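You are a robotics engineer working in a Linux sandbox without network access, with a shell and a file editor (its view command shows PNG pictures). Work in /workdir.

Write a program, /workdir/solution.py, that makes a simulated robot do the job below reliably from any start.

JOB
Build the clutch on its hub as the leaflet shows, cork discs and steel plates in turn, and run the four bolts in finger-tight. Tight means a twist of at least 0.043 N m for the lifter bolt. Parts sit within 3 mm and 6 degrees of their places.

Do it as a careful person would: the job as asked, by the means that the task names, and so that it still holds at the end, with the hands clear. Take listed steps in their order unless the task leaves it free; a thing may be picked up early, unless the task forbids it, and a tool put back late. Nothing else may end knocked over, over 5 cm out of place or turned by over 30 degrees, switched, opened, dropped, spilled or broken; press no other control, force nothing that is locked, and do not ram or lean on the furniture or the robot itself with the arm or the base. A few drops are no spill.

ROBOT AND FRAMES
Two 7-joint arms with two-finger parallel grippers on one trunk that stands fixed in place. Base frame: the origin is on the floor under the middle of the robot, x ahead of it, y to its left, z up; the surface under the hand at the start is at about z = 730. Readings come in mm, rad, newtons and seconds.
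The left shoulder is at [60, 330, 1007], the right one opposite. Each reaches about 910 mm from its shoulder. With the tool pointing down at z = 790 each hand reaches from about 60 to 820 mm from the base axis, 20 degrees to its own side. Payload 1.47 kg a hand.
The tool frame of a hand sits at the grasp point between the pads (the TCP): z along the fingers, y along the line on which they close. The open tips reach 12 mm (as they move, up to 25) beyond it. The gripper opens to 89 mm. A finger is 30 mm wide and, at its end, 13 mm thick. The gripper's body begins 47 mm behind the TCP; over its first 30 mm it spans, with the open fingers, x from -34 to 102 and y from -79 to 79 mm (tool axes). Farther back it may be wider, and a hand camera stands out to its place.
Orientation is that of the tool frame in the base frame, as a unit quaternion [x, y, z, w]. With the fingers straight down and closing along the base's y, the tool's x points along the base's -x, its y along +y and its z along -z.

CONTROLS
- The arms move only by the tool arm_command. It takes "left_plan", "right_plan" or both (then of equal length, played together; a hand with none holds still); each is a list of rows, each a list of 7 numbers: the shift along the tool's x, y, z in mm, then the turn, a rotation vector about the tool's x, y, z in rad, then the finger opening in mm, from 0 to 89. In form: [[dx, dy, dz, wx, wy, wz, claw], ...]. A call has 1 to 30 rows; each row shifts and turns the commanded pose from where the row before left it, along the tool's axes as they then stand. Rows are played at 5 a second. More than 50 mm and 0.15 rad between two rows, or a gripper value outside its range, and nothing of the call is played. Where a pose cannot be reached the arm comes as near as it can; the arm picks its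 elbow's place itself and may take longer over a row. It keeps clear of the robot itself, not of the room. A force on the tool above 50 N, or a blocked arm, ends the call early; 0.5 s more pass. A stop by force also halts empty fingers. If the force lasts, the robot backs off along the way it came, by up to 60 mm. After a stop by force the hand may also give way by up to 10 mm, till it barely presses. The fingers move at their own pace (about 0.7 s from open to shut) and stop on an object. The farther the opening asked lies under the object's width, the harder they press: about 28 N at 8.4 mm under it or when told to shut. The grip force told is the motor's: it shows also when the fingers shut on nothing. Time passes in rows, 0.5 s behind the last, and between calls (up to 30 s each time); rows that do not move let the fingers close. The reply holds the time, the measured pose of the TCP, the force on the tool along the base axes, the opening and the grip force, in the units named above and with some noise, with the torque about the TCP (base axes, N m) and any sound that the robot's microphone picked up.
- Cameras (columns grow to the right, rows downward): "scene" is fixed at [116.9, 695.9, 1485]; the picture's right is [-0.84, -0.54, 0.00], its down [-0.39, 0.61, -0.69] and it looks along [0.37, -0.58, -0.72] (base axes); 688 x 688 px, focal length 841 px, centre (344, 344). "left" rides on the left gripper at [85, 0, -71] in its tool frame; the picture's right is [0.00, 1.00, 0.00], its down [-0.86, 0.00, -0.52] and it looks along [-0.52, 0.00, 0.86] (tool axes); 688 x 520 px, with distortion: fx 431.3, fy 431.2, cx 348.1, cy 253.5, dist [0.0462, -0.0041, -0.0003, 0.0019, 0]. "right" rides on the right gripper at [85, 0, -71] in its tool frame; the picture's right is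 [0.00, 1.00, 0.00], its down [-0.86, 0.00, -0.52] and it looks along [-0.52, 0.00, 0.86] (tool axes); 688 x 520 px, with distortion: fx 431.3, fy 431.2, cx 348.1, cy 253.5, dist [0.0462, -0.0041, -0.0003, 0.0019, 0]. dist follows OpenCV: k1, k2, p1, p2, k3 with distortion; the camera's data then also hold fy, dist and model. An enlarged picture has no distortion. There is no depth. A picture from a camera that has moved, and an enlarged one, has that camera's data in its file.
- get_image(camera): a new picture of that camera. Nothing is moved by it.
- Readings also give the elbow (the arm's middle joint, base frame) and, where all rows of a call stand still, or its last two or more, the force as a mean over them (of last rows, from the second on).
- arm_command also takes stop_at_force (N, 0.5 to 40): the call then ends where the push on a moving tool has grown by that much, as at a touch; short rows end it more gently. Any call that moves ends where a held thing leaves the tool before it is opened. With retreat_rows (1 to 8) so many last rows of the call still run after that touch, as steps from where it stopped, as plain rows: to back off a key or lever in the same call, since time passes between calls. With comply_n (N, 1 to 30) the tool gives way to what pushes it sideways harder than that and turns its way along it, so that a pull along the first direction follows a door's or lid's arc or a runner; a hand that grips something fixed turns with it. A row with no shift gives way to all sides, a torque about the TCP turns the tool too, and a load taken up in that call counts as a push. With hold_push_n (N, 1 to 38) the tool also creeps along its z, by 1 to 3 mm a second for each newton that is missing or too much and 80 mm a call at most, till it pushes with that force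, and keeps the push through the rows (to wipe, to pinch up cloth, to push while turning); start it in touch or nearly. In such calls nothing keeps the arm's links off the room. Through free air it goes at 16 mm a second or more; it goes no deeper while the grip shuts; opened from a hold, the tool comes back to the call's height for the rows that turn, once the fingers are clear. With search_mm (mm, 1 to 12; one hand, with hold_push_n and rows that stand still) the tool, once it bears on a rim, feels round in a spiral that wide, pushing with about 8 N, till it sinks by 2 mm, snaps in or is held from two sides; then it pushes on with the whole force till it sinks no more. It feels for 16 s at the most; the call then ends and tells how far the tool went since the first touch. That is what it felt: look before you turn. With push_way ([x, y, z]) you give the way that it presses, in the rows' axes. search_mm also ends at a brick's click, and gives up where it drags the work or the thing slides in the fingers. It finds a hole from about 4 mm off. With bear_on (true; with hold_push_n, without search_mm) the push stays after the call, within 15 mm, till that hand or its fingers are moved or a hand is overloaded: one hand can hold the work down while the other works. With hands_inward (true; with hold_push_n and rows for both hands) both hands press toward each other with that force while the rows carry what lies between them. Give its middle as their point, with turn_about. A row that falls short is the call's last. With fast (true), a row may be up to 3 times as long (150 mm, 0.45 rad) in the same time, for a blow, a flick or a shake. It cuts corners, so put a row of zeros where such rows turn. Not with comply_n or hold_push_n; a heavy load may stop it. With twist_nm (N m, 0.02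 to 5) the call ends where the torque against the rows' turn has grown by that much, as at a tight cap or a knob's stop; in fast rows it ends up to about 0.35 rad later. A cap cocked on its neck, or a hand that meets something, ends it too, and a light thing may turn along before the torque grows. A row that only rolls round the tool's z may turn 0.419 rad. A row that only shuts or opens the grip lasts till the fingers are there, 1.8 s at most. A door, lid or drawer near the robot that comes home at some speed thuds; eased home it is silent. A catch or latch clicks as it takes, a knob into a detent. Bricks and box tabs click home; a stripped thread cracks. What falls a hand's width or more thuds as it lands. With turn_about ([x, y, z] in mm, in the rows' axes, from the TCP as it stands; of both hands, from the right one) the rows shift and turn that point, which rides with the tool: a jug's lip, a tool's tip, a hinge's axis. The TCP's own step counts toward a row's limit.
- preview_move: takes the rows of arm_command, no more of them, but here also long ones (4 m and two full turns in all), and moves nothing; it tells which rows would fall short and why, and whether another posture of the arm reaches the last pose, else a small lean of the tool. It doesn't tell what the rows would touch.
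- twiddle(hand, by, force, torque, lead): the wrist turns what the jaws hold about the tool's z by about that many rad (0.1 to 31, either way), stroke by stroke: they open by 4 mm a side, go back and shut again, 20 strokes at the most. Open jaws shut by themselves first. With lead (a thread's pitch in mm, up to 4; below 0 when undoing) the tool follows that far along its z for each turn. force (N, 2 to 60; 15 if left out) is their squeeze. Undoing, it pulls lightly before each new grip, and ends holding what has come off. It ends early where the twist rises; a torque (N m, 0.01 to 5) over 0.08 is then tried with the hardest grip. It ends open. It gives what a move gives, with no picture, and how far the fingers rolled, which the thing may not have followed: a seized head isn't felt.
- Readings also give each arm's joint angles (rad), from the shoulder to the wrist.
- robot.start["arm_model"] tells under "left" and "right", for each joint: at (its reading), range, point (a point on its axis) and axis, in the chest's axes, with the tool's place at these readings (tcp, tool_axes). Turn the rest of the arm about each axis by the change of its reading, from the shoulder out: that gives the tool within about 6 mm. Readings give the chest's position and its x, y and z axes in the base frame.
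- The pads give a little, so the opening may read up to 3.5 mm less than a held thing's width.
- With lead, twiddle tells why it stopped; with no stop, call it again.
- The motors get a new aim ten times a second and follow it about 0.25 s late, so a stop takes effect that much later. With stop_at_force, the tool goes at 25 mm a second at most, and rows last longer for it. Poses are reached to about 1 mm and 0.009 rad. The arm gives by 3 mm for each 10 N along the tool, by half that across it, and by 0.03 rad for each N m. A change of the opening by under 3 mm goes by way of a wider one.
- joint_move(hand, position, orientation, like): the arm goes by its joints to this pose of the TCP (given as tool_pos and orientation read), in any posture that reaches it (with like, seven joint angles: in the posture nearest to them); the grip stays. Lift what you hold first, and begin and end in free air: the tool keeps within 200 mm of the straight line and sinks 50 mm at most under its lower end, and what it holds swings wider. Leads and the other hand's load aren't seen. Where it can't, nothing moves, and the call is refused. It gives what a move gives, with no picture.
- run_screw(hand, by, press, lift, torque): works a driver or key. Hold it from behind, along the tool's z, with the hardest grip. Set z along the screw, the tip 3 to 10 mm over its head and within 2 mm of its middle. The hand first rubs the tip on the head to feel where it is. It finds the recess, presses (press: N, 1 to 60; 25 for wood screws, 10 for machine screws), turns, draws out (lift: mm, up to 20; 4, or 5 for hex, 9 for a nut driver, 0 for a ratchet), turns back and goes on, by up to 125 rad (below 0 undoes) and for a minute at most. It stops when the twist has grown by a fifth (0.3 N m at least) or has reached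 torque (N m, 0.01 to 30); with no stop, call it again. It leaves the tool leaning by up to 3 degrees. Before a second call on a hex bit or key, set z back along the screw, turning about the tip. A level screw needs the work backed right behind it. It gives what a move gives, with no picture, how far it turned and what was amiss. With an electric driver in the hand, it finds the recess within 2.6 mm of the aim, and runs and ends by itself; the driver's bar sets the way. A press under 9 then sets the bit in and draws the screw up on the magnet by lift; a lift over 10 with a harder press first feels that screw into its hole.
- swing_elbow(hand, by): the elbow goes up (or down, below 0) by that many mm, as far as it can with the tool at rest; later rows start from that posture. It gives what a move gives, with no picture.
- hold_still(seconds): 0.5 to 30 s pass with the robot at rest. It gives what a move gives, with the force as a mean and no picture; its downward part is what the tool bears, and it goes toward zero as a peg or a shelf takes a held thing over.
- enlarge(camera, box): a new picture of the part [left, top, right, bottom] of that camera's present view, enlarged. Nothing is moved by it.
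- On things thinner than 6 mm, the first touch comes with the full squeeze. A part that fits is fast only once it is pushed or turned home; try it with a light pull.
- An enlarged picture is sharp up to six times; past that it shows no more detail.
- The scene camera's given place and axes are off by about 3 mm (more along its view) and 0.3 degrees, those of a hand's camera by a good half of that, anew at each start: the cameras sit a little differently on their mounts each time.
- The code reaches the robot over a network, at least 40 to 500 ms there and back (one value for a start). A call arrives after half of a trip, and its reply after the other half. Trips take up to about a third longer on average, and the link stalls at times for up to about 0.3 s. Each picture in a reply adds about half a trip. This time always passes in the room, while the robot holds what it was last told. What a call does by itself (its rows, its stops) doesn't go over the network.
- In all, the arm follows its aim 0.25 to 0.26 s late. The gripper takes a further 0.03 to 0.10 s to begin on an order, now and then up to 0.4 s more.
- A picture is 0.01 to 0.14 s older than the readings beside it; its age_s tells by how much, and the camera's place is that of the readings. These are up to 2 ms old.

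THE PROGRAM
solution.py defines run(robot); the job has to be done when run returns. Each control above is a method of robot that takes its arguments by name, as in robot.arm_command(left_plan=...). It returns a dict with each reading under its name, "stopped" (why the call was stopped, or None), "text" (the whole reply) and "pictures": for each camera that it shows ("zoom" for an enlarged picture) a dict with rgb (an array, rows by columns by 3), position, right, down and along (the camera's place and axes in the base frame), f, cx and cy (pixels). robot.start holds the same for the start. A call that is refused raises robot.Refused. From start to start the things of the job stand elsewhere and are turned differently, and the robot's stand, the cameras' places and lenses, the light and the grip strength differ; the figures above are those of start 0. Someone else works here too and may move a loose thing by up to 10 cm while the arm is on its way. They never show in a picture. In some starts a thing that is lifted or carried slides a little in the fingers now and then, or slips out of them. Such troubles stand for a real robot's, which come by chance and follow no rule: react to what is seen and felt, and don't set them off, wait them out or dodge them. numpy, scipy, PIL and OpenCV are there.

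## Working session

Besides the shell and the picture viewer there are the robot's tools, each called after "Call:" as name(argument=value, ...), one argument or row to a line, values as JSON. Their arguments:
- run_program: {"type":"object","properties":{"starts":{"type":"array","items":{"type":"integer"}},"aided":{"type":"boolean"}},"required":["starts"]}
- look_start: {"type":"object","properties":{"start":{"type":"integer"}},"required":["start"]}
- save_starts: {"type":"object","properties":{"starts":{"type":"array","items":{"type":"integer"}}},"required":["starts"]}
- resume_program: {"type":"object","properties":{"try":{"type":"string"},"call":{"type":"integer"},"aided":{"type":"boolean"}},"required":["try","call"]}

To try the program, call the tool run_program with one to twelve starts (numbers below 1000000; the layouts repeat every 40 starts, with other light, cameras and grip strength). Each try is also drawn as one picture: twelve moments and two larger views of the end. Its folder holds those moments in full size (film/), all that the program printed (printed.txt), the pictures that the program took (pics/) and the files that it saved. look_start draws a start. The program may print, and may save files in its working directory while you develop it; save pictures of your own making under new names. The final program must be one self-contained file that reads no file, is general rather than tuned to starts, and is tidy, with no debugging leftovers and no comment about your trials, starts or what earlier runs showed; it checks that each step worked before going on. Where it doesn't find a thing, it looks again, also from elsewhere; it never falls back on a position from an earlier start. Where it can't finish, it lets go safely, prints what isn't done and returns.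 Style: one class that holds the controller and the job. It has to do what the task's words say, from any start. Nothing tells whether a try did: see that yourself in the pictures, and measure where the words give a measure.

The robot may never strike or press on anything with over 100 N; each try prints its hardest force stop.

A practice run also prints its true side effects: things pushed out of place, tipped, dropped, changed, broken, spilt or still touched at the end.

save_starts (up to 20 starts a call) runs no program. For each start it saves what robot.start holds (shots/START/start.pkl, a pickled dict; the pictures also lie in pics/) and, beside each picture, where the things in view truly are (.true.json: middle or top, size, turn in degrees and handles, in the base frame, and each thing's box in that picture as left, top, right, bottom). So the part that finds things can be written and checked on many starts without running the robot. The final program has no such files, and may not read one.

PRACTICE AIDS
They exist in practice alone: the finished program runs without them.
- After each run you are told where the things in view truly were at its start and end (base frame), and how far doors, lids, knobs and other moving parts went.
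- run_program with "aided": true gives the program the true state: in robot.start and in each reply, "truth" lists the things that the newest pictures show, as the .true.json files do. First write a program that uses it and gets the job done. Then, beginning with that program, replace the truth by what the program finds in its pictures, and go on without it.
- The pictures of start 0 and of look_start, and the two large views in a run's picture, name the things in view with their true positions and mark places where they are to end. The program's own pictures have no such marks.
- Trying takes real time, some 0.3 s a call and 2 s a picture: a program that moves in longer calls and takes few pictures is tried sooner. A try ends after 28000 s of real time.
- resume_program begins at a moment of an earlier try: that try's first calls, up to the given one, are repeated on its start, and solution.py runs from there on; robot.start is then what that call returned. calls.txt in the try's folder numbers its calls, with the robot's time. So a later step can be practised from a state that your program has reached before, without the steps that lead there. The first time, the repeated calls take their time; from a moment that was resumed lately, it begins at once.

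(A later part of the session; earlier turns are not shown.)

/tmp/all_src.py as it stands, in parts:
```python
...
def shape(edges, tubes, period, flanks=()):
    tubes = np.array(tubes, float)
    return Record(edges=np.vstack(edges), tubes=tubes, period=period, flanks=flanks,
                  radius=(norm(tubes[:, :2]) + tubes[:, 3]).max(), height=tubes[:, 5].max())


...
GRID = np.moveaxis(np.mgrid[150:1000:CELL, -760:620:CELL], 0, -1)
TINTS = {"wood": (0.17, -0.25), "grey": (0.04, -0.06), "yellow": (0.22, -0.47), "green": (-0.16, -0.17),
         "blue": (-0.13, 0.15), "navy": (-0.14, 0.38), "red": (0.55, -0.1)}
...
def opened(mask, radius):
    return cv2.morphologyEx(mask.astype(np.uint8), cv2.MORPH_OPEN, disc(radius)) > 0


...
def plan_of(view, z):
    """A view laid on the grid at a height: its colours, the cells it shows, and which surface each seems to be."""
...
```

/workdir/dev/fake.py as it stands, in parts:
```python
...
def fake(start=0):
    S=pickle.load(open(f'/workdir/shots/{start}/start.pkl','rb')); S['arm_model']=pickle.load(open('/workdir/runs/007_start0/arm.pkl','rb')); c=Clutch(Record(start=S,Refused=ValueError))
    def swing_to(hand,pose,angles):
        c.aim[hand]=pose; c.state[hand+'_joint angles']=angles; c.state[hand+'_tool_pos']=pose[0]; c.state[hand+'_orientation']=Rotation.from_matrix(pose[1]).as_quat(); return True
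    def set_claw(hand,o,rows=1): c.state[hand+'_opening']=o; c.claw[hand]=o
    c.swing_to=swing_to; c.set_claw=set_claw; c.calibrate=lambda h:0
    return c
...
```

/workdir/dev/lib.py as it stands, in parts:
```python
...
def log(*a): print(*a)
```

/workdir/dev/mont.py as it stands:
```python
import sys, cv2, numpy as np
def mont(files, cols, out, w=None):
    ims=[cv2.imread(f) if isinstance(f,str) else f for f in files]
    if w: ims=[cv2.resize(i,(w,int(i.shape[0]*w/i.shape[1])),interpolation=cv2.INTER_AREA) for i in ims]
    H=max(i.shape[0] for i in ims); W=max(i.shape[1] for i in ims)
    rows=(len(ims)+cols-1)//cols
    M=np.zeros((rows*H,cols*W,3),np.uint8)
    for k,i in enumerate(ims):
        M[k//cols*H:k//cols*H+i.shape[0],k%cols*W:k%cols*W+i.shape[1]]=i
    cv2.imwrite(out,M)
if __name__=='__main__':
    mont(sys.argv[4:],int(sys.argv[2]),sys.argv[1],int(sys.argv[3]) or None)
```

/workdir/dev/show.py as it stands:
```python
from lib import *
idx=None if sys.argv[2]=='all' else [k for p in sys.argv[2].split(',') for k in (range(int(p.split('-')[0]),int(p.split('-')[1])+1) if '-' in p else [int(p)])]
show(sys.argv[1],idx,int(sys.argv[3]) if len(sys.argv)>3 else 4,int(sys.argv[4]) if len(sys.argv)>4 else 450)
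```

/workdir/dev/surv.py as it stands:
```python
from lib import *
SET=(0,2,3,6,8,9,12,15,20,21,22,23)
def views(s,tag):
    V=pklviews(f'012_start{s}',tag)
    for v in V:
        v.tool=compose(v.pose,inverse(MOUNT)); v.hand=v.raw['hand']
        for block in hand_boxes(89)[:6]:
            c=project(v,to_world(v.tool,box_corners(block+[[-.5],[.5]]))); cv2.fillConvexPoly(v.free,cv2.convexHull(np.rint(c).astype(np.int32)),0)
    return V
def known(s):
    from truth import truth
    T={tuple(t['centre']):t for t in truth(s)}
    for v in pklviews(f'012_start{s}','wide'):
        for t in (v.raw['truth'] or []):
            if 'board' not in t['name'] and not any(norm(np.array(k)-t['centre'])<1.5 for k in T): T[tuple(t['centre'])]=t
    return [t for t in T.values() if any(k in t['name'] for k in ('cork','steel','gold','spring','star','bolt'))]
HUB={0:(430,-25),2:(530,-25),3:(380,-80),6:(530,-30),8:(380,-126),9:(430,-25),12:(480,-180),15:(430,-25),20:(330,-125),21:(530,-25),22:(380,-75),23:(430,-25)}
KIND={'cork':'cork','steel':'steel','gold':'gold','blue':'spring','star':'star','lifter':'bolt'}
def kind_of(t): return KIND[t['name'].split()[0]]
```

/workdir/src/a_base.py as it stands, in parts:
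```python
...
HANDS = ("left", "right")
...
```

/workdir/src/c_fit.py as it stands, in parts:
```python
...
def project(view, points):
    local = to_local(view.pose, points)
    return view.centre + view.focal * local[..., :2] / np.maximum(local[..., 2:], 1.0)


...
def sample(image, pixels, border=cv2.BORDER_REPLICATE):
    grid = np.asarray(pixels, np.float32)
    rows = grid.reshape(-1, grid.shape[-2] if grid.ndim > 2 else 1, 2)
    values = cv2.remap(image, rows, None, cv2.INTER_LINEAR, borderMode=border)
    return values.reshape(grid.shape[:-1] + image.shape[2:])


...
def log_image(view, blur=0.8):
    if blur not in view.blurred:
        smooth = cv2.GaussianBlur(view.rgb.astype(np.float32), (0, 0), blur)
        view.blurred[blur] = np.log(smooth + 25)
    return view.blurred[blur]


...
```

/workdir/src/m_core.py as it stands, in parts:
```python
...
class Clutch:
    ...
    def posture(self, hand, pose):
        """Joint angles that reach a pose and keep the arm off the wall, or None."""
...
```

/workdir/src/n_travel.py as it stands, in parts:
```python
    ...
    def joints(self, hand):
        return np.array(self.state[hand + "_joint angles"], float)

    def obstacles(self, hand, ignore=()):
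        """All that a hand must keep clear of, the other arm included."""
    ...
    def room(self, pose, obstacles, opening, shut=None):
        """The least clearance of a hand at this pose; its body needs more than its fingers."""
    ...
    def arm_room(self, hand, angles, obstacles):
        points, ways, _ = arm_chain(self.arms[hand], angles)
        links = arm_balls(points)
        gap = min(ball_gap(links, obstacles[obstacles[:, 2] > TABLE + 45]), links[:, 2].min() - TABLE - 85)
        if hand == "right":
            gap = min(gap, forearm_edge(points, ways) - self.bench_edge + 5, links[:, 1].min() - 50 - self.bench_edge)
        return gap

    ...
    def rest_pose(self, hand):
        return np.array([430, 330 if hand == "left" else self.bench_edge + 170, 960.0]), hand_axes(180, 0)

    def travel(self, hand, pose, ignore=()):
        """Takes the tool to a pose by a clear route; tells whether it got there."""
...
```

```bash
cd /workdir/runs; ls 054_start9; for s in 9 13 22 3; do echo == $s; grep -h "LOOSE\|edge\|NO TRAV\|STOP" 054_start$s/log.txt | sed 's/\[[0-9]*\/[0-9]*\] //' | awk '{$2="";print}' | sed 's/\] [a-z]* \[[^]]*\]/]/' | cut -c1-110; done
```

```text
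calls.txt
film
film.png
log.txt
pics
printed.txt
solution.py
states.pk
views.pk
== 9
NO  right [ 430. -317. 960.] [ 0. 0. -1.] [ 1. -0. 0.]
NO  right [ 430. -317. 960.] [ 0. 0. -1.] [ 1. -0. 0.]
hub  [430.55 -24.87 738. ] tilt 0.0 yaw 0.1 sc 0.79 edge -488.0 cpu 116.81987392
LOOSE  [337.36 1.54 740.05] tilt 0.5 yaw 10.1 sc 0.65
LOOSE  [503.33 62.07 739.79] tilt 0.2 yaw 3.2 sc 0.65
LOOSE  [ 597.13 -481.48 743.17] tilt 72.9 yaw -32.4 sc 0.52
LOOSE  [ 523.66 -480.93 743.99] tilt 73.0 yaw -46.8 sc 0.55
LOOSE  [ 774.34 -186.47 741.04] tilt 110.8 yaw -22.6 sc 0.47
LOOSE  [ 447.64 -481.6 742.5 ] tilt 73.0 yaw -147.8 sc 0.48
LOOSE  [685.74 245.62 740.12] tilt 0.6 yaw -23.3 sc 0.61
LOOSE  [376.63 -30.66 747.88] tilt 0.7 yaw -13.2 sc 0.72
LOOSE  [ 527.29 -100.18 745.4 ] tilt 0.3 yaw 1.3 sc 0.76
LOOSE  [433.82 156.19 744.89] tilt 0.6 yaw 0.3 sc 0.81
LOOSE  [436.09 302.05 745.79] tilt 0.1 yaw -14.1 sc 0.70
LOOSE  [514.15 402.57 736.03] tilt 3.8 yaw 6.4 sc 0.70
LOOSE  [ 413.33 -247.59 749.67] tilt 2.5 yaw -42.4 sc 0.80
LOOSE  [505.91 13.15 737.38] tilt 89.8 yaw 90.0 sc 0.58
LOOSE  [703.27 28.74 743.29] tilt 0.6 yaw 45.0 sc 0.66
LOOSE  [408.04 14.29 749.44] tilt 1.6 yaw -105.1 sc 0.74
LOOSE  [449.73 8.63 746.81] tilt 87.7 yaw 47.3 sc 0.60
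LOOSE  [ 392.52 -121.8 740.78] tilt 5.2 yaw 12.9 sc 0.89
LOOSE  [ 456.51 -203.12 742.71] tilt 0.0 yaw 3.3 sc 0.86
LOOSE  [ 586.84 -410.72 740.56] tilt 11.8 yaw 0.0 sc 0.68
== 13
hub  [ 430.31 -124.86 738. ] tilt 0.0 yaw -0.0 sc 0.85 edge -590.0 cpu 137.0282884
LOOSE  [318.42 -37.88 740.67] tilt 0.4 yaw -21.6 sc 0.66
LOOSE  [560.19 -99.92 746.61] tilt 0.1 yaw 20.4 sc 0.68
LOOSE  [ 488.42 -159.4 748.38] tilt 0.2 yaw -24.5 sc 0.58
LOOSE  [619.16 -54.39 745.1 ] tilt 0.4 yaw 1.4 sc 0.65
LOOSE  [ 563.64 -245.04 742.73] tilt 106.0 yaw 151.7 sc 0.46
LOOSE  [779.94 -7.79 745.72] tilt 6.2 yaw 128.8 sc 0.59
LOOSE  [520.88 151.76 744.48] tilt 0.6 yaw -6.3 sc 0.76
LOOSE  [425.76 -0.29 741.67] tilt 2.9 yaw -12.5 sc 0.88
LOOSE  [628.14 189.35 739.21] tilt 7.5 yaw 3.1 sc 0.83
LOOSE  [514.79 280.9 741.96] tilt 10.0 yaw 6.6 sc 0.75
LOOSE  [ 481.7 -377.98 747.21] tilt 6.2 yaw -0.0 sc 0.72
LOOSE  [534.93 -55.37 746.92] tilt 0.2 yaw -104.0 sc 0.78
LOOSE  [ 484.27 -215.66 740.87] tilt 0.1 yaw 60.2 sc 0.82
LOOSE  [678.1 -46.23 737.05] tilt 90.0 yaw -89.3 sc 0.57
LOOSE  [ 656.23 -434.26 737.29] tilt 6.6 yaw 17.8 sc 0.81
LOOSE  [ 591.31 -202.96 743.61] tilt 0.8 yaw 1.0 sc 0.86
LOOSE  [ 608.15 -303.56 740.9 ] tilt 6.7 yaw -13.3 sc 0.88
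LOOSE  [ 585.96 -534.79 738.07] tilt 8.8 yaw 2.9 sc 0.72
== 22
NO  right [ 430. -317. 960.] [ 0. 0. -1.] [ 1. -0. 0.]
NO  right [ 430. -317. 960.] [ 0. 0. -1.] [ 1. -0. 0.]
hub  [379.81 -75.48 738. ] tilt 0.0 yaw 0.2 sc 0.77 edge -540.0 cpu 119.3619411
LOOSE  [ 447.19 -170.99 741. ] tilt 0.5 yaw 20.8 sc 0.64
LOOSE  [ 269.06 -109.45 740.5 ] tilt 0.4 yaw 6.5 sc 0.55
LOOSE  [ 425.89 -531.87 744.92] tilt 72.9 yaw -65.0 sc 0.52
LOOSE  [ 534.79 -532.41 742.79] tilt 72.8 yaw -35.1 sc 0.50
LOOSE  [ 380.81 -532.52 742.72] tilt 73.0 yaw -150.8 sc 0.50
LOOSE  [327.22 7.16 740.52] tilt 0.2 yaw -7.6 sc 0.66
LOOSE  [271.61 13.31 742.2 ] tilt 0.2 yaw -8.9 sc 0.66
LOOSE  [697.79 93. 744.9 ] tilt 62.3 yaw -39.5 sc 0.48
LOOSE  [347.21 193.58 745.88] tilt 0.3 yaw -14.6 sc 0.80
LOOSE  [451.6 126.67 745.9 ] tilt 0.3 yaw -12.9 sc 0.80
LOOSE  [680.15 254.16 732.22] tilt 0.5 yaw -4.5 sc 0.76
LOOSE  [456.75 342.2 739.37] tilt 8.2 yaw 6.8 sc 0.82
LOOSE  [ 477.63 -482.1 743.73] tilt 8.2 yaw 41.6 sc 0.66
LOOSE  [ 449.52 -105.23 740.26] tilt 1.6 yaw 15.3 sc 0.70
LOOSE  [ 298.83 -158.8 738.99] tilt 0.5 yaw -45.2 sc 0.63
LOOSE  [ 621.71 -223.71 739.03] tilt 0.9 yaw 75.0 sc 0.59
LOOSE  [ 645.35 -406.81 742.92] tilt 0.1 yaw 120.0 sc 0.69
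LOOSE  [587.94 25.46 739.06] tilt 0.9 yaw 34.1 sc 0.79
LOOSE  [ 418. -295.44 744.21] tilt 0.6 yaw -12.1 sc 0.66
LOOSE  [ 411.95 -271.28 745.76] tilt 0.5 yaw -1.9 sc 0.71
LOOSE  [ 406.69 -290.33 742.64] tilt 0.4 yaw 3.4 sc 0.75
== 3
hub  [380.11 -75.04 738. ] tilt 0.0 yaw -0.0 sc 0.80 edge -540.0 cpu 87.875752051
LOOSE  [ 341.89 -175.57 740.52] tilt 179.2 yaw -167.4 sc 0.80
LOOSE  [477.69 -47.6 739.86] tilt 0.3 yaw 7.9 sc 0.69
LOOSE  [ 702.72 -309.25 741.15] tilt 108.5 yaw -34.4 sc 0.46
LOOSE  [632.61 201.05 740.52] tilt 0.3 yaw -17.0 sc 0.48
LOOSE  [ 396.74 -110.61 747.86] tilt 0.7 yaw 10.0 sc 0.73
LOOSE  [309.85 -20.27 739.34] tilt 7.4 yaw -8.2 sc 0.82
LOOSE  [511.21 123.42 745.82] tilt 0.3 yaw 11.7 sc 0.70
LOOSE  [315.7 153.36 742.43] tilt 6.4 yaw -9.6 sc 0.68
LOOSE  [405.51 357.02 738.73] tilt 7.3 yaw -6.1 sc 0.71
LOOSE  [ 383.02 -309.54 747.96] tilt 8.5 yaw -24.3 sc 0.71
LOOSE  [ 467.5 -137.05 740.23] tilt 0.3 yaw 1.2 sc 0.81
LOOSE  [540.48 -33.93 746.32] tilt 0.9 yaw -119.9 sc 0.80
LOOSE  [ 624.67 -206.3 742.43] tilt 2.2 yaw -75.0 sc 0.65
LOOSE  [618.88 94.82 743.98] tilt 14.1 yaw 119.0 sc 0.59
LOOSE  [ 538.47 -253.56 745.6 ] tilt 17.2 yaw -4.4 sc 0.80
LOOSE  [ 553.81 -436.93 739.34] tilt 7.6 yaw 13.4 sc 0.85
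LOOSE  [ 374.88 -466.53 738.99] tilt 10.8 yaw -0.2 sc 0.71
LOOSE  [343.19 1. 736.04] tilt 6.4 yaw -4.0 sc 0.81
```

```bash
cd /workdir/runs; grep -v "peaks\|travel\|LOOSE" 054_start9/log.txt | cut -c1-150 | head -120
```

```text
[3/2] NO TRAVEL right [ 430. -317.  960.] [ 0.  0. -1.] [ 1. -0.  0.]
[4/2] NO TRAVEL right [ 430. -317.  960.] [ 0.  0. -1.] [ 1. -0.  0.]
[9/6] hub hub [431.65 -24.39 739.23] tilt 0.1 yaw -0.0 sc 0.79
[10/6] inspect right [ 411.65 -134.39  730.  ] 390.0 (90, 75, 62)
[12/8]   hub hub [430.82 -24.5  739.49] tilt 0.2 yaw 0.1 sc 0.78
[13/9]   hint cork [ 414. -250.] gold [ 413.89 -246.13  743.12] tilt 2.2 yaw -42.2 sc 0.80
[13/9] NEW gold [ 413.89 -246.13  743.12] tilt 2.2 yaw -42.2 sc 0.80
[14/10]   hint cork [530. -98.] cork [526.47 -99.21 743.8 ] tilt 0.2 yaw 1.1 sc 0.76
[14/10] NEW cork [526.47 -99.21 743.8 ] tilt 0.2 yaw 1.1 sc 0.76
[15/11]   hint cork [ 394. -122.] steel [ 393.86 -121.79  738.41] tilt 5.4 yaw 13.2 sc 0.89
[15/11] NEW steel [ 393.86 -121.79  738.41] tilt 5.4 yaw 13.2 sc 0.89
[16/12]   hint cork [ 458. -202.] steel [ 456.9  -202.24  741.56] tilt 0.6 yaw 3.3 sc 0.86
[16/12] NEW steel [ 456.9  -202.24  741.56] tilt 0.6 yaw 3.3 sc 0.86
[17/13]   hint star [ 293.31 -172.78] star [ 292.64 -171.34  739.28] tilt 19.0 yaw -143.4 sc 0.07
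[18/14]   hint bolt [337.28   1.52] bolt [337.17   3.32 730.6 ] tilt 0.3 yaw 12.2 sc 0.65
[18/14] NEW bolt [337.17   3.32 730.6 ] tilt 0.3 yaw 12.2 sc 0.65
[19/14] inspect right [ 636.65 -134.39  730.  ] 390.0 (90, 75, 62)
[21/16]   hub hub [431.35 -25.05 738.95] tilt 0.2 yaw -0.0 sc 0.68
[22/17]   again cork [526.96 -99.8  742.82] tilt 0.4 yaw 1.1 sc 0.72 moved [ 0.49 -0.59 -0.99]
[23/18]   again steel [ 456.42 -202.7   741.09] tilt 0.2 yaw 3.3 sc 0.79 moved [-0.48 -0.45 -0.48]
[24/19]   hint cork [ 592. -292.] cork [ 593.74 -291.49  742.82] tilt 3.0 yaw -9.2 sc 0.14
[25/20]   hint star [ 766.23 -126.32] star [ 781.72 -129.26  740.54] tilt 26.2 yaw 64.4 sc 0.25
[26/21]   hint spring [509.54  11.94] spring [497.49  11.46 742.55] tilt 91.2 yaw 90.9 sc 0.58
[26/21] NEW spring [497.49  11.46 742.55] tilt 91.2 yaw 90.9 sc 0.58
[27/22]   hint bolt [ 766.23 -126.32] bolt [ 766.33 -118.79  743.83] tilt 104.8 yaw 167.7 sc 0.36
[28/23]   hint bolt [507.23  57.54] bolt [503.84  63.22 729.5 ] tilt 0.6 yaw 4.3 sc 0.65
[28/23] NEW bolt [503.84  63.22 729.5 ] tilt 0.6 yaw 4.3 sc 0.65
[29/23] inspect right [ 636.65 -369.39  730.  ] 390.0 (90, 75, 62)
[31/25]   hint cork [ 586. -410.] steel [ 586.85 -410.51  739.58] tilt 11.8 yaw 0.0 sc 0.68
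[31/25] NEW steel [ 586.85 -410.51  739.58] tilt 11.8 yaw 0.0 sc 0.68
[32/26]   hint cork [ 582. -444.] steel [ 587.86 -447.83  740.43] tilt 5.8 yaw 5.1 sc 0.16
[33/27]   hint star [ 546.47 -453.68] star [ 554.88 -447.05  736.19] tilt 23.0 yaw 34.2 sc 0.35
[34/28]   hint bolt [ 546.47 -453.68] bolt [ 550.52 -459.94  740.32] tilt 72.1 yaw 14.8 sc 0.41
[35/29]   hint bolt [ 600.67 -487.57] bolt [ 597.15 -471.73  740.17] tilt 72.9 yaw -32.4 sc 0.52
[35/29] NEW bolt [ 597.15 -471.73  740.17] tilt 72.9 yaw -32.4 sc 0.52
[36/30]   hint bolt [ 528.26 -487.69] bolt [ 523.69 -471.17  741.01] tilt 73.0 yaw -46.8 sc 0.55
[36/30] NEW bolt [ 523.69 -471.17  741.01] tilt 73.0 yaw -46.8 sc 0.55
[37/31]   hint bolt [ 564.43 -425.19] bolt [ 561.06 -424.96  753.02] tilt 179.5 yaw -152.6 sc 0.41
[38/32]   hint bolt [ 773.71 -190.57] bolt [ 783.85 -185.83  744.66] tilt 110.8 yaw -22.6 sc 0.47
[38/32] NEW bolt [ 783.85 -185.83  744.66] tilt 110.8 yaw -22.6 sc 0.47
[39/33]   hint bolt [ 568. -200.] bolt [ 563.17 -211.79  739.46] tilt 65.7 yaw 53.7 sc 0.28
[40/33] inspect right [ 411.65 -369.39  730.  ] 390.0 (90, 75, 62)
[42/35]   again gold [ 413.47 -247.35  743.48] tilt 2.5 yaw -42.4 sc 0.81 moved [-0.42 -1.22  0.35]
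[43/36]   again steel [ 456.51 -203.12  741.71] tilt 0.0 yaw 3.3 sc 0.84 moved [ 0.09 -0.42  0.62]
[44/37]   hint star [ 293.42 -338.02] star [ 293.5  -336.72  739.9 ] tilt 18.0 yaw -165.9 sc 0.08
[45/38]   hint star [ 445.81 -296.16] star [ 444.15 -308.69  740.59] tilt 21.4 yaw -136.0 sc 0.08
[46/39]   hint star [ 447.88 -487.63] star [ 448.23 -494.31  739.1 ] tilt 26.0 yaw -133.8 sc 0.09
[47/40]   hint bolt [ 447.88 -487.63] bolt [ 447.64 -471.84  739.53] tilt 73.0 yaw -147.8 sc 0.48
[47/40] NEW bolt [ 447.64 -471.84  739.53] tilt 73.0 yaw -147.8 sc 0.48
[48/41]   hint bolt [ 463.23 -202.19] bolt [ 460.23 -211.62  739.99] tilt 66.6 yaw 120.2 sc 0.34
[49/42]   hint bolt [ 413. -247.] bolt [ 398.18 -236.82  741.34] tilt 62.5 yaw -78.4 sc 0.37
[50/43]   hint bolt [ 529.   -435.57] bolt [ 535.41 -423.92  745.17] tilt 98.2 yaw 82.0 sc 0.37
[52/43] inspect left [411.65 100.61 730.  ] 390.0 (90, 75, 62)
[54/45]   hub hub [428.75 -24.16 738.07] tilt 0.1 yaw 0.1 sc 0.70
[55/46]   again steel [ 391.67 -121.87  737.18] tilt 5.4 yaw 13.5 sc 0.73 moved [-2.19 -0.08 -1.23]
[56/47]   again bolt [335.15   3.98 729.72] tilt 0.6 yaw 11.9 sc 0.53 moved [-2.02  0.67 -0.88]
[57/48]   again spring [492.97  15.29 738.91] tilt 91.3 yaw 89.6 sc 0.61 moved [-4.52  3.82 -3.64]
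[58/49]   again bolt [501.92  63.97 728.35] tilt 0.6 yaw 4.1 sc 0.54 moved [-1.92  0.75 -1.16]
[59/50]   hint cork [434. 158.] cork [433.03 156.25 743.53] tilt 0.4 yaw 0.4 sc 0.81
[59/50] NEW cork [433.03 156.25 743.53] tilt 0.4 yaw 0.4 sc 0.81
[60/51]   hint cork [438. 306.] cork [435.33 302.32 743.32] tilt 0.2 yaw -13.9 sc 0.70
[60/51] NEW cork [435.33 302.32 743.32] tilt 0.2 yaw -13.9 sc 0.70
[61/52]   hint star [292. 100.] star [283.04  96.55 738.76] tilt 32.4 yaw -165.3 sc 0.09
[62/53]   hint bolt [292. 100.] bolt [307.59 106.88 739.75] tilt 72.4 yaw -119.6 sc 0.35
[63/53] inspect left [636.65 100.61 730.  ] 390.0 (90, 75, 62)
[65/55]   again cork [526.29 -99.17 743.03] tilt 0.4 yaw 1.1 sc 0.72 moved [-0.67  0.63  0.21]
[66/56]   again spring [492.8   14.   738.97] tilt 91.5 yaw 89.4 sc 0.47 moved [-0.16 -1.28  0.06]
[67/57]   again bolt [502.53  63.51 728.6 ] tilt 0.2 yaw 3.9 sc 0.58 moved [ 0.61 -0.47  0.26]
[68/58]   again cork [434.36 155.98 742.82] tilt 0.4 yaw 0.5 sc 0.75 moved [ 1.33 -0.27 -0.72]
[69/59]   hint cork [430. 156.] cork [435.06 155.85 744.13] tilt 0.8 yaw 0.6 sc 0.73
[70/60]   hint star [749.17 125.43] star [757.97 130.89 741.  ] tilt 26.1 yaw -42.6 sc 0.19
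[71/61]   hint spring [703.29  28.67] spring [703.35  28.65 732.29] tilt 0.6 yaw 45.0 sc 0.66
[71/61] NEW spring [703.35  28.65 732.29] tilt 0.6 yaw 45.0 sc 0.66
[72/62]   hint bolt [749.17 125.43] bolt [748.08 144.5  745.59] tilt 96.5 yaw 25.1 sc 0.39
[73/63]   hint bolt [685.32 245.64] bolt [685.36 244.5  731.5 ] tilt 0.6 yaw -22.9 sc 0.61
[73/63] NEW bolt [685.36 244.5  731.5 ] tilt 0.6 yaw -22.9 sc 0.61
[74/63] inspect left [636.65 335.61 730.  ] 390.0 (90, 75, 62)
[76/65]   again cork [436.77 303.25 742.69] tilt 0.3 yaw -14.1 sc 0.75 moved [ 1.44  0.93 -0.62]
[77/66]   again bolt [685.7  245.72 729.92] tilt 0.6 yaw -23.3 sc 0.58 moved [ 0.33  1.21 -1.58]
[78/67]   hint cork [518. 402.] cork [515.1  403.71 734.33] tilt 4.2 yaw 6.5 sc 0.70
[78/67] NEW cork [515.1  403.71 734.33] tilt 4.2 yaw 6.5 sc 0.70
[79/68]   hint star [750.48 203.27] star [754.03 193.56 740.75] tilt 27.5 yaw 52.3 sc 0.22
[80/69]   hint bolt [750.48 203.27] bolt [744.51 209.05 745.09] tilt 101.2 yaw 40.0 sc 0.38
[81/69] inspect left [411.65 335.61 730.  ] 390.0 (90, 75, 62)
[83/71]   again cork [433.82 156.21 743.39] tilt 0.6 yaw 0.3 sc 0.74 moved [-0.55  0.23  0.57]
[84/72]   again cork [436.09 302.06 744.29] tilt 0.1 yaw -14.1 sc 0.83 moved [-0.68 -1.19  1.59]
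[85/73]   again cork [514.15 402.47 734.54] tilt 3.8 yaw 6.4 sc 0.78 moved [-0.94 -1.25  0.21]
[86/74]   hint star [292.07 313.99] star [293.43 312.82 738.61] tilt 18.4 yaw 65.5 sc 0.06
[87/75]   hint bolt [292.07 313.99] bolt [308.68 305.44 740.1 ] tilt 72.9 yaw 113.0 sc 0.31
[90/75] inspect right [412.61  -6.88 746.  ] 210 (33, 40)
[92/77]   hub hub [429.82 -23.65 738.8 ] tilt 0.2 yaw 0.1 sc 0.56
[93/78]   again bolt [336.32   3.26 729.21] tilt 0.3 yaw 11.2 sc 0.62 moved [ 1.16 -0.72 -0.51]
[94/79]   again spring [495.34  14.75 737.31] tilt 90.5 yaw 89.5 sc 0.74 moved [ 2.53  0.74 -1.66]
[95/80]   again bolt [503.02  63.7  729.95] tilt 0.4 yaw 3.3 sc 0.72 moved [0.49 0.19 1.35]
[96/81]   hint spring [409.4   11.98] spring [407.93  14.58 738.45] tilt 1.6 yaw -105.1 sc 0.74
[96/81] NEW spring [407.93  14.58 738.45] tilt 1.6 yaw -105.1 sc 0.74
[97/82]   hint spring [446.92  14.27] spring [456.55   0.01 746.36] tilt 87.7 yaw 47.3 sc 0.60
[97/82] NEW spring [456.55   0.01 746.36] tilt 87.7 yaw 47.3 sc 0.60
[98/83]   hint bolt [377.39 -33.44] bolt [376.22 -29.19 737.5 ] tilt 0.7 yaw -13.5 sc 0.72
[98/83] NEW bolt [376.22 -29.19 737.5 ] tilt 0.7 yaw -13.5 sc 0.72
[99/84]   hint bolt [378.6 -54.6] bolt [367.5  -55.5  745.09] tilt 99.8 yaw 165.7 sc 0.43
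[100/84] inspect right [412.4  -41.82 746.  ] 210 (33, 40)
[102/86]   hub hub [430.06 -25.84 738.7 ] tilt 0.2 yaw 0.2 sc 0.57
[103/87]   again bolt [337.05   2.76 729.14] tilt 0.7 yaw 10.7 sc 0.65 moved [ 0.73 -0.5  -0.07]
[104/88]   again bolt [376.74 -30.67 737.69] tilt 0.7 yaw -13.2 sc 0.72 moved [ 0.52 -1.48  0.19]
[105/89]   hint cork [ 504. -102.] cork [ 497.59 -101.99  746.15] tilt 4.6 yaw -9.0 sc 0.33
[106/89] inspect right [447.75 -42.35 746.  ] 210 (33, 40)
[108/91]   hub hub [431.13 -24.73 740.43] tilt 0.1 yaw -0.1 sc 0.61
[109/92]   again steel [ 392.5  -121.71  739.78] tilt 5.2 yaw 12.9 sc 0.63 moved [0.83 0.16 2.6 ]
[110/93]   again spring [494.5   15.55 738.47] tilt 90.1 yaw 89.8 sc 0.67 moved [-0.83  0.81  1.16]
[111/94]   again bolt [502.94  64.15 730.68] tilt 0.4 yaw 3.1 sc 0.70 moved [-0.07  0.45  0.73]
[112/95]   hint cork [ 418. -122.] steel [ 402.96 -126.86  737.28] tilt 4.2 yaw 7.2 sc 0.36
[113/95] inspect right [448.    -7.01 746.  ] 210 (33, 40)
[115/97]   hub hub [431.48 -25.63 739.52] tilt 0.2 yaw 0.1 sc 0.59
[116/98]   again cork [ 527.3  -100.18  743.9 ] tilt 0.3 yaw 1.3 sc 0.77 moved [ 1.01 -1.01  0.87]
[117/99]   again bolt [337.26   1.55 729.85] tilt 0.5 yaw 10.1 sc 0.69 moved [ 0.22 -1.22  0.71]
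[118/100]   again spring [494.91  13.19 737.35] tilt 89.8 yaw 90.0 sc 0.71 moved [ 0.41 -2.37 -1.12]
[119/101]   again bolt [503.33  62.09 729.59] tilt 0.2 yaw 3.2 sc 0.73 moved [ 0.39 -2.06 -1.09]
[119/101] hub hub [430.55 -24.87 738.  ] tilt 0.0 yaw 0.1 sc 0.79 edge -488.0 cpu 116.81987392
```

```bash
cd /workdir/runs; grep "hint\|inspect" 054_start13/log.txt | tail -32 | cut -c1-130; grep -h "779\.\|780\.\|78[0-9]\.[0-9]* *-[0-9]" 054_start13/log.txt | head -3; grep -h "632\.\|633\.\|618\.\|619\." 054_start3/log.txt | cut -c1-130
```

```text
[68/59]   hint cork [428.   2.] cork [426.28  -0.45 742.02] tilt 2.7 yaw -12.4 sc 0.88
[69/60]   hint cork [384. 142.] cork [385.41 141.45 744.19] tilt 7.0 yaw -15.4 sc 0.14
[70/61]   hint star [292.44  -0.65] star [296.48  -4.38 738.59] tilt 26.5 yaw 162.2 sc 0.08
[71/62]   hint bolt [292.44  -0.65] bolt [281.83  -0.5  744.57] tilt 106.4 yaw -115.9 sc 0.26
[72/62] inspect left [633.92   0.96 730.  ] 390.0 (90, 75, 62)
[83/73]   hint cork [520. 146.] cork [521.11 149.15 742.83] tilt 0.3 yaw -6.2 sc 0.87
[84/74]   hint cork [530. 134.] steel [523.07 140.82 740.28] tilt 1.1 yaw 9.2 sc 0.27
[85/75]   hint star [770.15  -8.73] star [773.1   -8.29 738.85] tilt 41.5 yaw 50.9 sc 0.24
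[86/76]   hint bolt [770.15  -8.73] bolt [778.91  -8.19 735.58] tilt 6.2 yaw 128.8 sc 0.59
[87/77]   hint bolt [633.07 211.73] bolt [632.98 209.75 741.34] tilt 66.4 yaw 29.5 sc 0.40
[88/78]   hint bolt [582.9 158.4] bolt [565.77 155.09 740.46] tilt 81.7 yaw -7.8 sc 0.46
[89/79]   hint bolt [605.21 138.16] bolt [615.83 152.12 744.6 ] tilt 106.1 yaw 11.5 sc 0.45
[90/80]   hint bolt [574.58 186.97] bolt [575.98 172.45 738.19] tilt 64.5 yaw 101.5 sc 0.39
[91/81]   hint bolt [631.1  131.03] bolt [630.03 121.8  740.  ] tilt 71.6 yaw 74.3 sc 0.37
[92/82]   hint bolt [673.31 212.34] bolt [669.56 203.73 733.23] tilt 14.3 yaw 38.2 sc 0.39
[93/83]   hint bolt [656.29 138.5 ] bolt [645.15 151.87 744.94] tilt 103.8 yaw 131.5 sc 0.42
[94/83] inspect left [633.92 235.96 730.  ] 390.0 (90, 75, 62)
[97/86]   hint cork [628. 190.] cork [627.95 189.38 737.72] tilt 7.5 yaw 3.1 sc 0.83
[98/87]   hint cork [516. 282.] cork [515.64 281.46 739.55] tilt 10.0 yaw 6.7 sc 0.75
[99/87] inspect left [408.92 235.96 730.  ] 390.0 (90, 75, 62)
[102/90]   hint cork [384. 146.] cork [384.31 145.94 740.69] tilt 2.4 yaw 13.3 sc 0.12
[103/91]   hint star [292.4  195.54] star [294.18 195.17 739.16] tilt 19.2 yaw 31.9 sc 0.11
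[104/92]   hint bolt [292.4  195.54] bolt [308.87 196.89 739.91] tilt 73.1 yaw -162.0 sc 0.36
[106/92] inspect right [ 413.17 -107.54  746.  ] 210 (33, 40)
[111/95] inspect right [ 412.97 -142.79  746.  ] 210 (33, 40)
[116/100]   hint cork [ 416. -150.] gold [ 418.6  -156.63  738.92] tilt 7.1 yaw -15.9 sc 0.22
[117/101]   hint cork [ 418. -140.] gold [ 414.94 -139.6   741.05] tilt 5.2 yaw -22.4 sc 0.24
[118/102]   hint cork [ 428. -152.] cork [ 425.35 -148.25  741.66] tilt 6.6 yaw 1.5 sc 0.23
[119/103]   hint cork [ 424. -132.] gold [ 415.41 -138.58  743.37] tilt 6.9 yaw -15.3 sc 0.26
[120/103] inspect right [ 448.17 -142.85  746.  ] 210 (33, 40)
[127/110]   hint cork [ 440. -150.] steel [ 441.51 -160.31  748.62] tilt 9.8 yaw -14.2 sc 0.25
[128/110] inspect right [ 448.07 -107.32  746.  ] 210 (33, 40)
[134/116] LOOSE bolt [779.94  -7.79 745.72] bolt [778.91  -8.19 735.58] tilt 6.2 yaw 128.8 sc 0.59
[70/58]   hint bolt [633.73 201.65] bolt [633.77 200.56 731.44] tilt 0.5 yaw -17.0 sc 0.48
[70/58] NEW bolt [633.77 200.56 731.44] tilt 0.5 yaw -17.0 sc 0.48
[78/65]   again bolt [632.6  201.1  730.32] tilt 0.3 yaw -17.0 sc 0.58 moved [-1.16  0.54 -1.12]
[117/97] LOOSE bolt [632.61 201.05 740.52] bolt [632.6  201.1  730.32] tilt 0.3 yaw -17.0 sc 0.48
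[117/97] LOOSE spring [618.88  94.82 743.98] spring [620.28  97.1  733.31] tilt 14.1 yaw 119.0 sc 0.59
```

```bash
cd /workdir/dev; python3 show.py 054_start9 24,27,76,81,82,83,90,96,29 3 600
```

```text
(no output)
```

View /workdir/view/a.png

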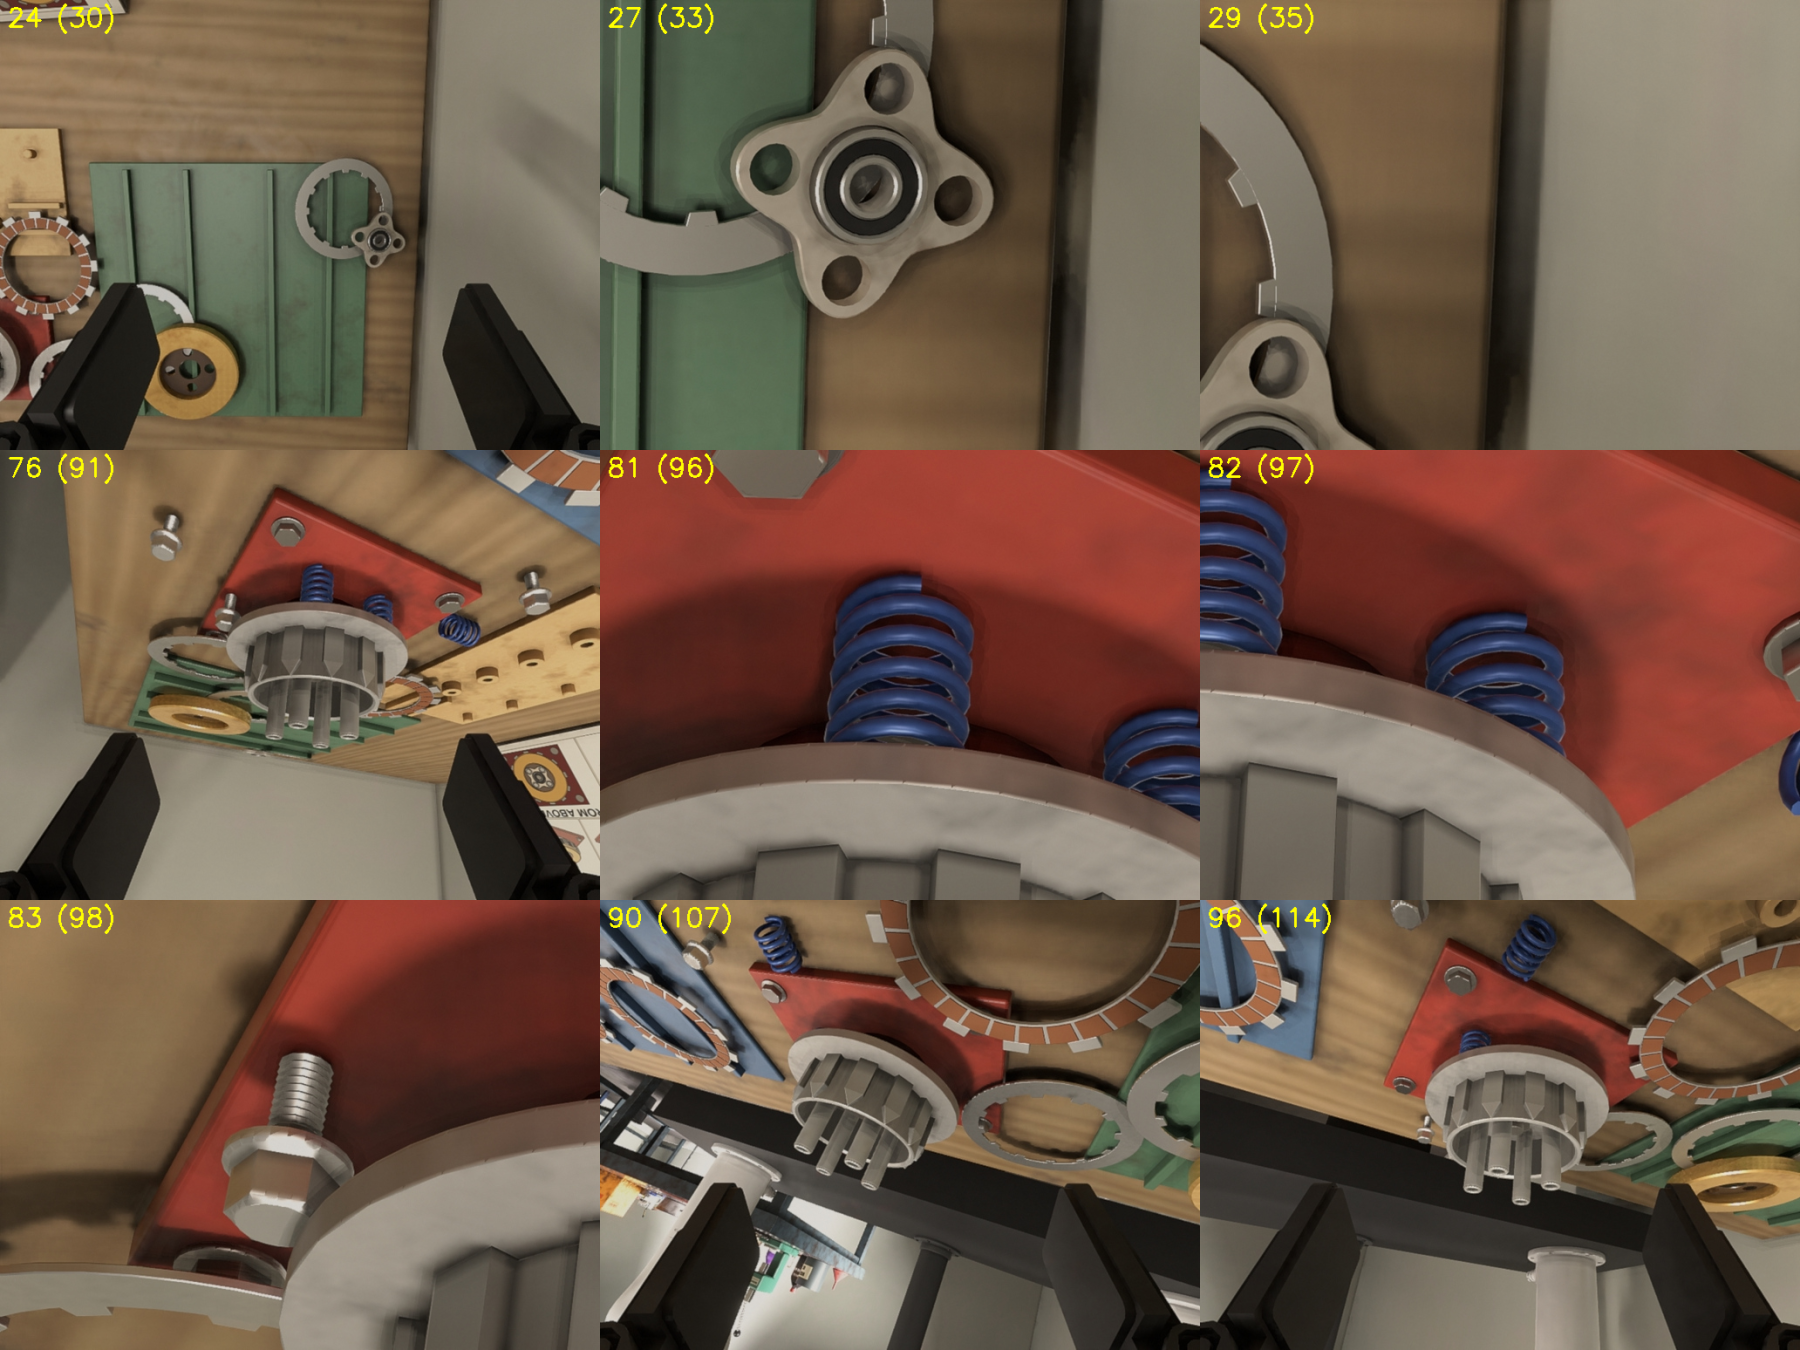

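```bash
cd /workdir/dev; python3 show.py 054_start13 96,104,76,63,78,100 3 600; cat fake.py; head -12 ../runs/054_start9/calls.txt | cut -c1-220; ls -la --time-style=full-iso ../runs/054_start9/ | awk '{print $7,$9}'
```

```text
from lib import *
def fake(start=0):
    S=pickle.load(open(f'/workdir/shots/{start}/start.pkl','rb')); S['arm_model']=pickle.load(open('/workdir/runs/007_start0/arm.pkl','rb')); c=Clutch(Record(start=S,Refused=ValueError))
    def swing_to(hand,pose,angles):
        c.aim[hand]=pose; c.state[hand+'_joint angles']=angles; c.state[hand+'_tool_pos']=pose[0]; c.state[hand+'_orientation']=Rotation.from_matrix(pose[1]).as_quat(); return True
    def set_claw(hand,o,rows=1): c.state[hand+'_opening']=o; c.claw[hand]=o
    c.swing_to=swing_to; c.set_claw=set_claw; c.calibrate=lambda h:0
    return c
def restore(run,call=None):
    c=fake(); d0=None
    with open(glob.glob(f'/workdir/runs/{run}*/states.pk')[0] if not os.path.exists(f'/workdir/runs/{run}') else f'/workdir/runs/{run}/states.pk','rb') as f:
        while 1:
            try: n,d=pickle.load(f)
            except EOFError: break
            if call is None or n<=call: d0=d
    c.__dict__.update(pickle.loads(d0))
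    for h in HANDS:
        q=c.__dict__.get('_q',{}).get(h); q=c.posture(h,c.aim[h]) if q is None else q
        c.swing_to(h,c.aim[h],q); c.state[h+'_opening']=c.load[h].width if c.load[h] else c.claw[h]
    return c
1 3.6 s joint_move
2 4.0 s enlarge
3 4.4 s enlarge
4 6.4 s arm_command
5 6.9 s enlarge
6 7.4 s enlarge
7 11.6 s joint_move
8 11.9 s enlarge
9 12.5 s enlarge
10 16.1 s joint_move
11 16.4 s enlarge
12 16.9 s enlarge
 
13:29:39.858560554 .
13:21:53.166581513 ..
00:00:00.000000000 calls.txt
13:29:39.842560555 film
00:00:00.000000000 film.png
13:29:17.082561577 log.txt
13:29:16.835515080 pics
13:29:17.082561577 printed.txt
13:21:52.780471298 solution.py
13:29:19.198561482 states.pk
13:29:16.850561587 views.pk
```

View /workdir/view/a.png

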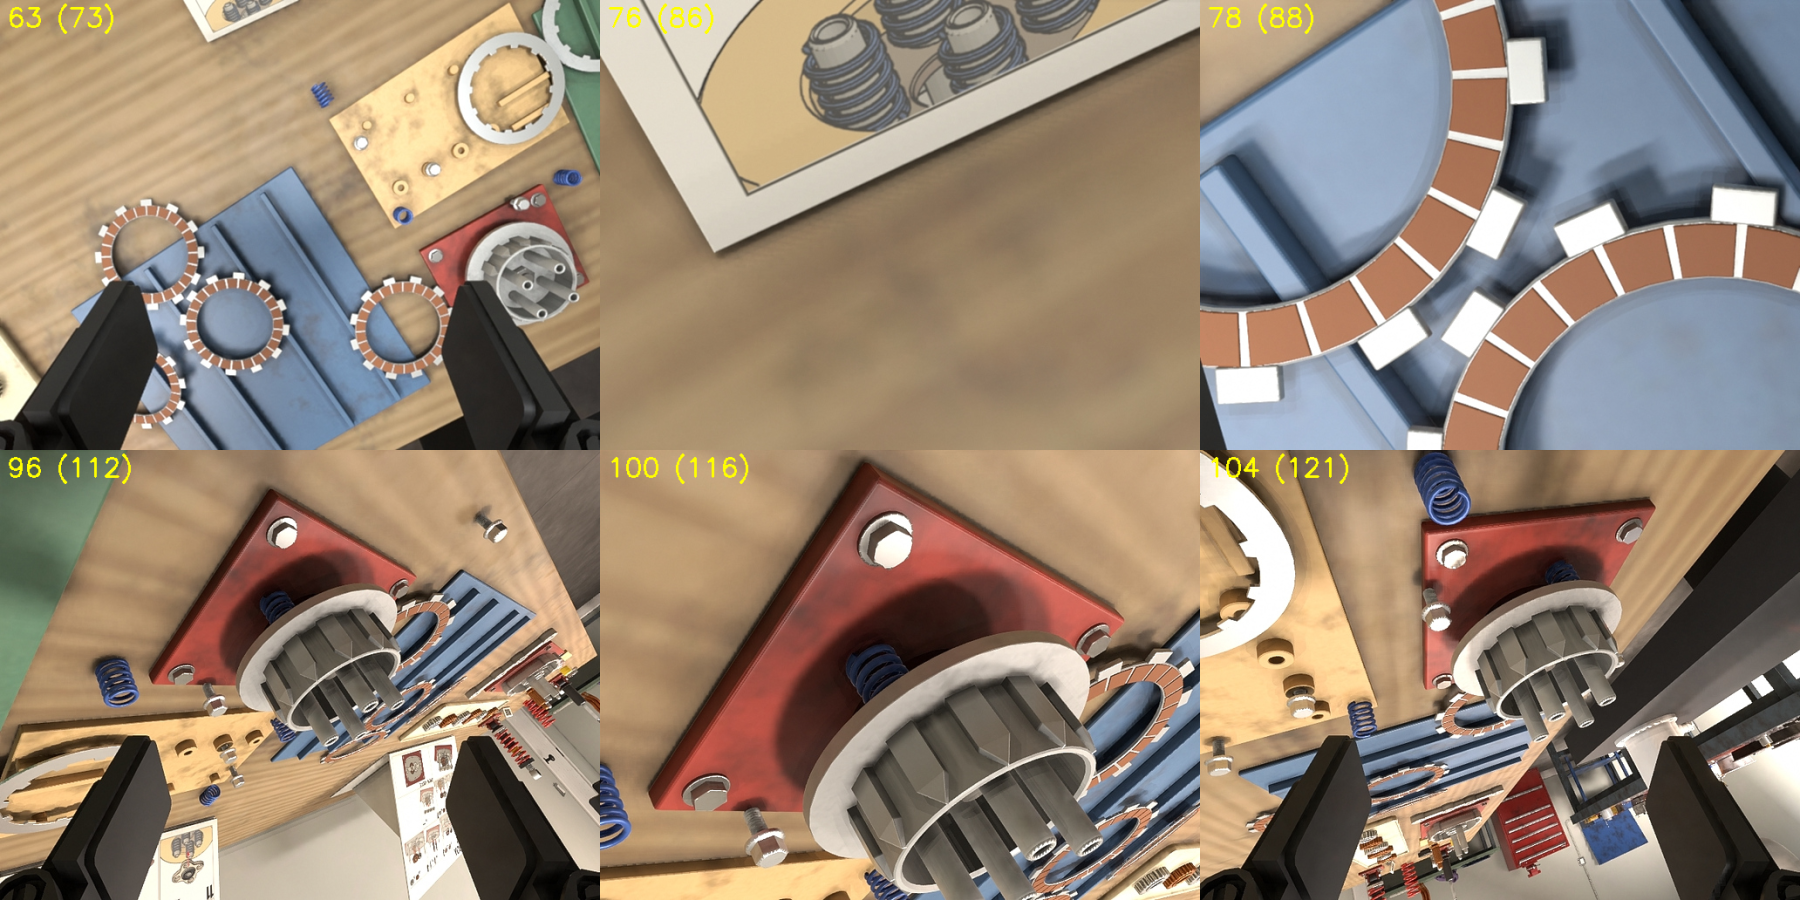

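```bash
cd /workdir/dev; cat > q.py <<'E'
from surv import *
import lib; lib.log=lambda *a:0
acc={k:[] for k in TINTS}; star=[]
for s in SET[:8]:
    for v in views(s,'wide')[::2]:
        p=plan_of(v,743); pix=project(v,np.dstack([GRID,np.full(GRID.shape[:2],743.)])); im=np.log(np.exp(sample(log_image(v),pix))-19); t=im[...,[0,2]]-im[...,[1]]
        w=np.median(t[p.wood],0)
        for k in TINTS:
            m=opened(getattr(p,k),2)&(p.light>4.2 if k=='grey' else True)
            if m.sum()>10: acc[k].append(np.r_[np.median(t[m],0)-w,w])
for k in acc: a=np.array(acc[k]); print(k,a[:,:2].mean(0)+np.array(acc['wood'])[:,2:].mean(0),a[:,:2].std(0))
print(np.array(acc['wood'])[:,2:].std(0))
E
python3 q.py; cat > q2.py <<'E'
from fake import *
import lib
for s in range(40):
    c=fake(s); lib.log=lambda *a:0; r=[]
    for h in HANDS:
        p=c.rest_pose(h); q0=c.joints(h); a0=c.aim[h][0]; ob=c.obstacles(h)
        info=(c.room(c.aim[h],ob,89),c.arm_room(h,q0,ob))
        if not c.travel(h,p): print(s,h,a0,np.degrees(q0).round(),np.array(info),c.posture(h,p) is not None)
E
python3 q2.py
```

```text
wood [ 0.2  -0.29] [0. 0.]
grey [ 0.06 -0.09] [0.02 0.02]
yellow [ 0.26 -0.52] [0.05 0.06]
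green [-0.2  -0.22] [0.02 0.02]
blue [-0.12  0.12] [0.01 0.02]
navy [-0.2   0.42] [0.03 0.02]
red [ 0.65 -0.14] [0.09 0.03]
[0.02 0.04]
0 right [ 433.8 -159.7 1013.9] [  54.  -14.  -27.  122.   -7.   71. -150.] [ 94.   -11.25] True
1 right [ 363.  -145.  1087.6] [  35.  -24.   -3.  120.   -1.   83. -147.] [ 94.   -13.93] True
2 right [ 476.1 -242.5 1004.8] [  50.  -12.  -35.  121.   -7.   69. -162.] [ 94.   -18.21] True
5 right [ 363.4 -142.5 1101.3] [  58.  -25.  -20.  117.   -8.   86. -140.] [ 94.   -37.84] True
6 right [ 401.3 -229.6 1071.1] [  20.  -24.   -3.  123.   -1.   81. -162.] [ 94.   -10.87] True
9 right [ 469.2 -240.4 1006.1] [  37.  -12.  -23.  122.   -5.   69. -164.] [ 94.  -10.2] True
10 right [ 502.8 -308.  1006.9] [  78.  -19.  -67.  117.  -19.   72. -162.] [ 94.   -67.01] True
12 right [ 423.8 -188.8 1021.9] [  81.  -29.  -49.  125.  -22.   76. -139.] [ 94.   -76.24] True
15 right [ 413.8 -208.2 1059.1] [  28.  -21.   -7.  122.   -3.   78. -158.] [ 94.   -13.18] True
16 right [ 425.7 -181.7 1001.6] [  42.  -17.  -18.  127.   -6.   69. -153.] [ 94.   -13.92] True
21 right [ 397.7 -233.7 1095.9] [  21.  -24.   -4.  119.   -1.   85. -163.] [ 94.   -13.62] True
22 right [ 422.9 -187.5 1057.9] [  57.  -21.  -30.  120.  -10.   79. -149.] [ 94.   -37.99] True
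23 right [ 407.9 -218.3 1064.8] [  29.  -22.   -9.  122.   -3.   80. -159.] [ 94.   -19.42] True
24 right [ 438.  -148.  1011.5] [  60.  -13.  -32.  121.   -7.   70. -148.] [94.   -7.06] True
26 right [ 415.6 -204.1 1061.4] [  33.  -20.  -11.  121.   -4.   79. -157.] [ 94.   -18.89] True
27 right [ 363.5 -146.5 1108.4] [  57.  -25.  -20.  116.   -8.   87. -140.] [ 94.   -38.05] True
28 right [ 408.9 -216.9 1074.5] [  29.  -22.   -9.  121.   -3.   81. -159.] [ 94.   -20.18] True
30 right [ 406.3 -221.9 1039.5] [  20.  -23.   -2.  127.   -1.   76. -162.] [94.   -7.78] True
32 right [ 415.6 -202.8 1076.8] [  80.  -32.  -46.  118.  -22.   86. -139.] [ 94.   -82.81] True
34 right [ 369.4 -128.2 1110.2] [  48.  -21.  -12.  114.   -4.   87. -143.] [ 94.   -14.29] True
35 right [ 376.9 -108.3 1071.2] [  55.  -19.  -17.  118.   -6.   80. -140.] [ 94.   -12.57] True
37 right [ 396.5 -238.8 1085.1] [  21.  -25.   -4.  122.   -2.   83. -163.] [ 94.   -14.38] True
39 right [ 436.6 -156.3 1070.5] [  86.  -22.  -50.  113.  -17.   82. -140.] [ 94.   -42.15] True
```

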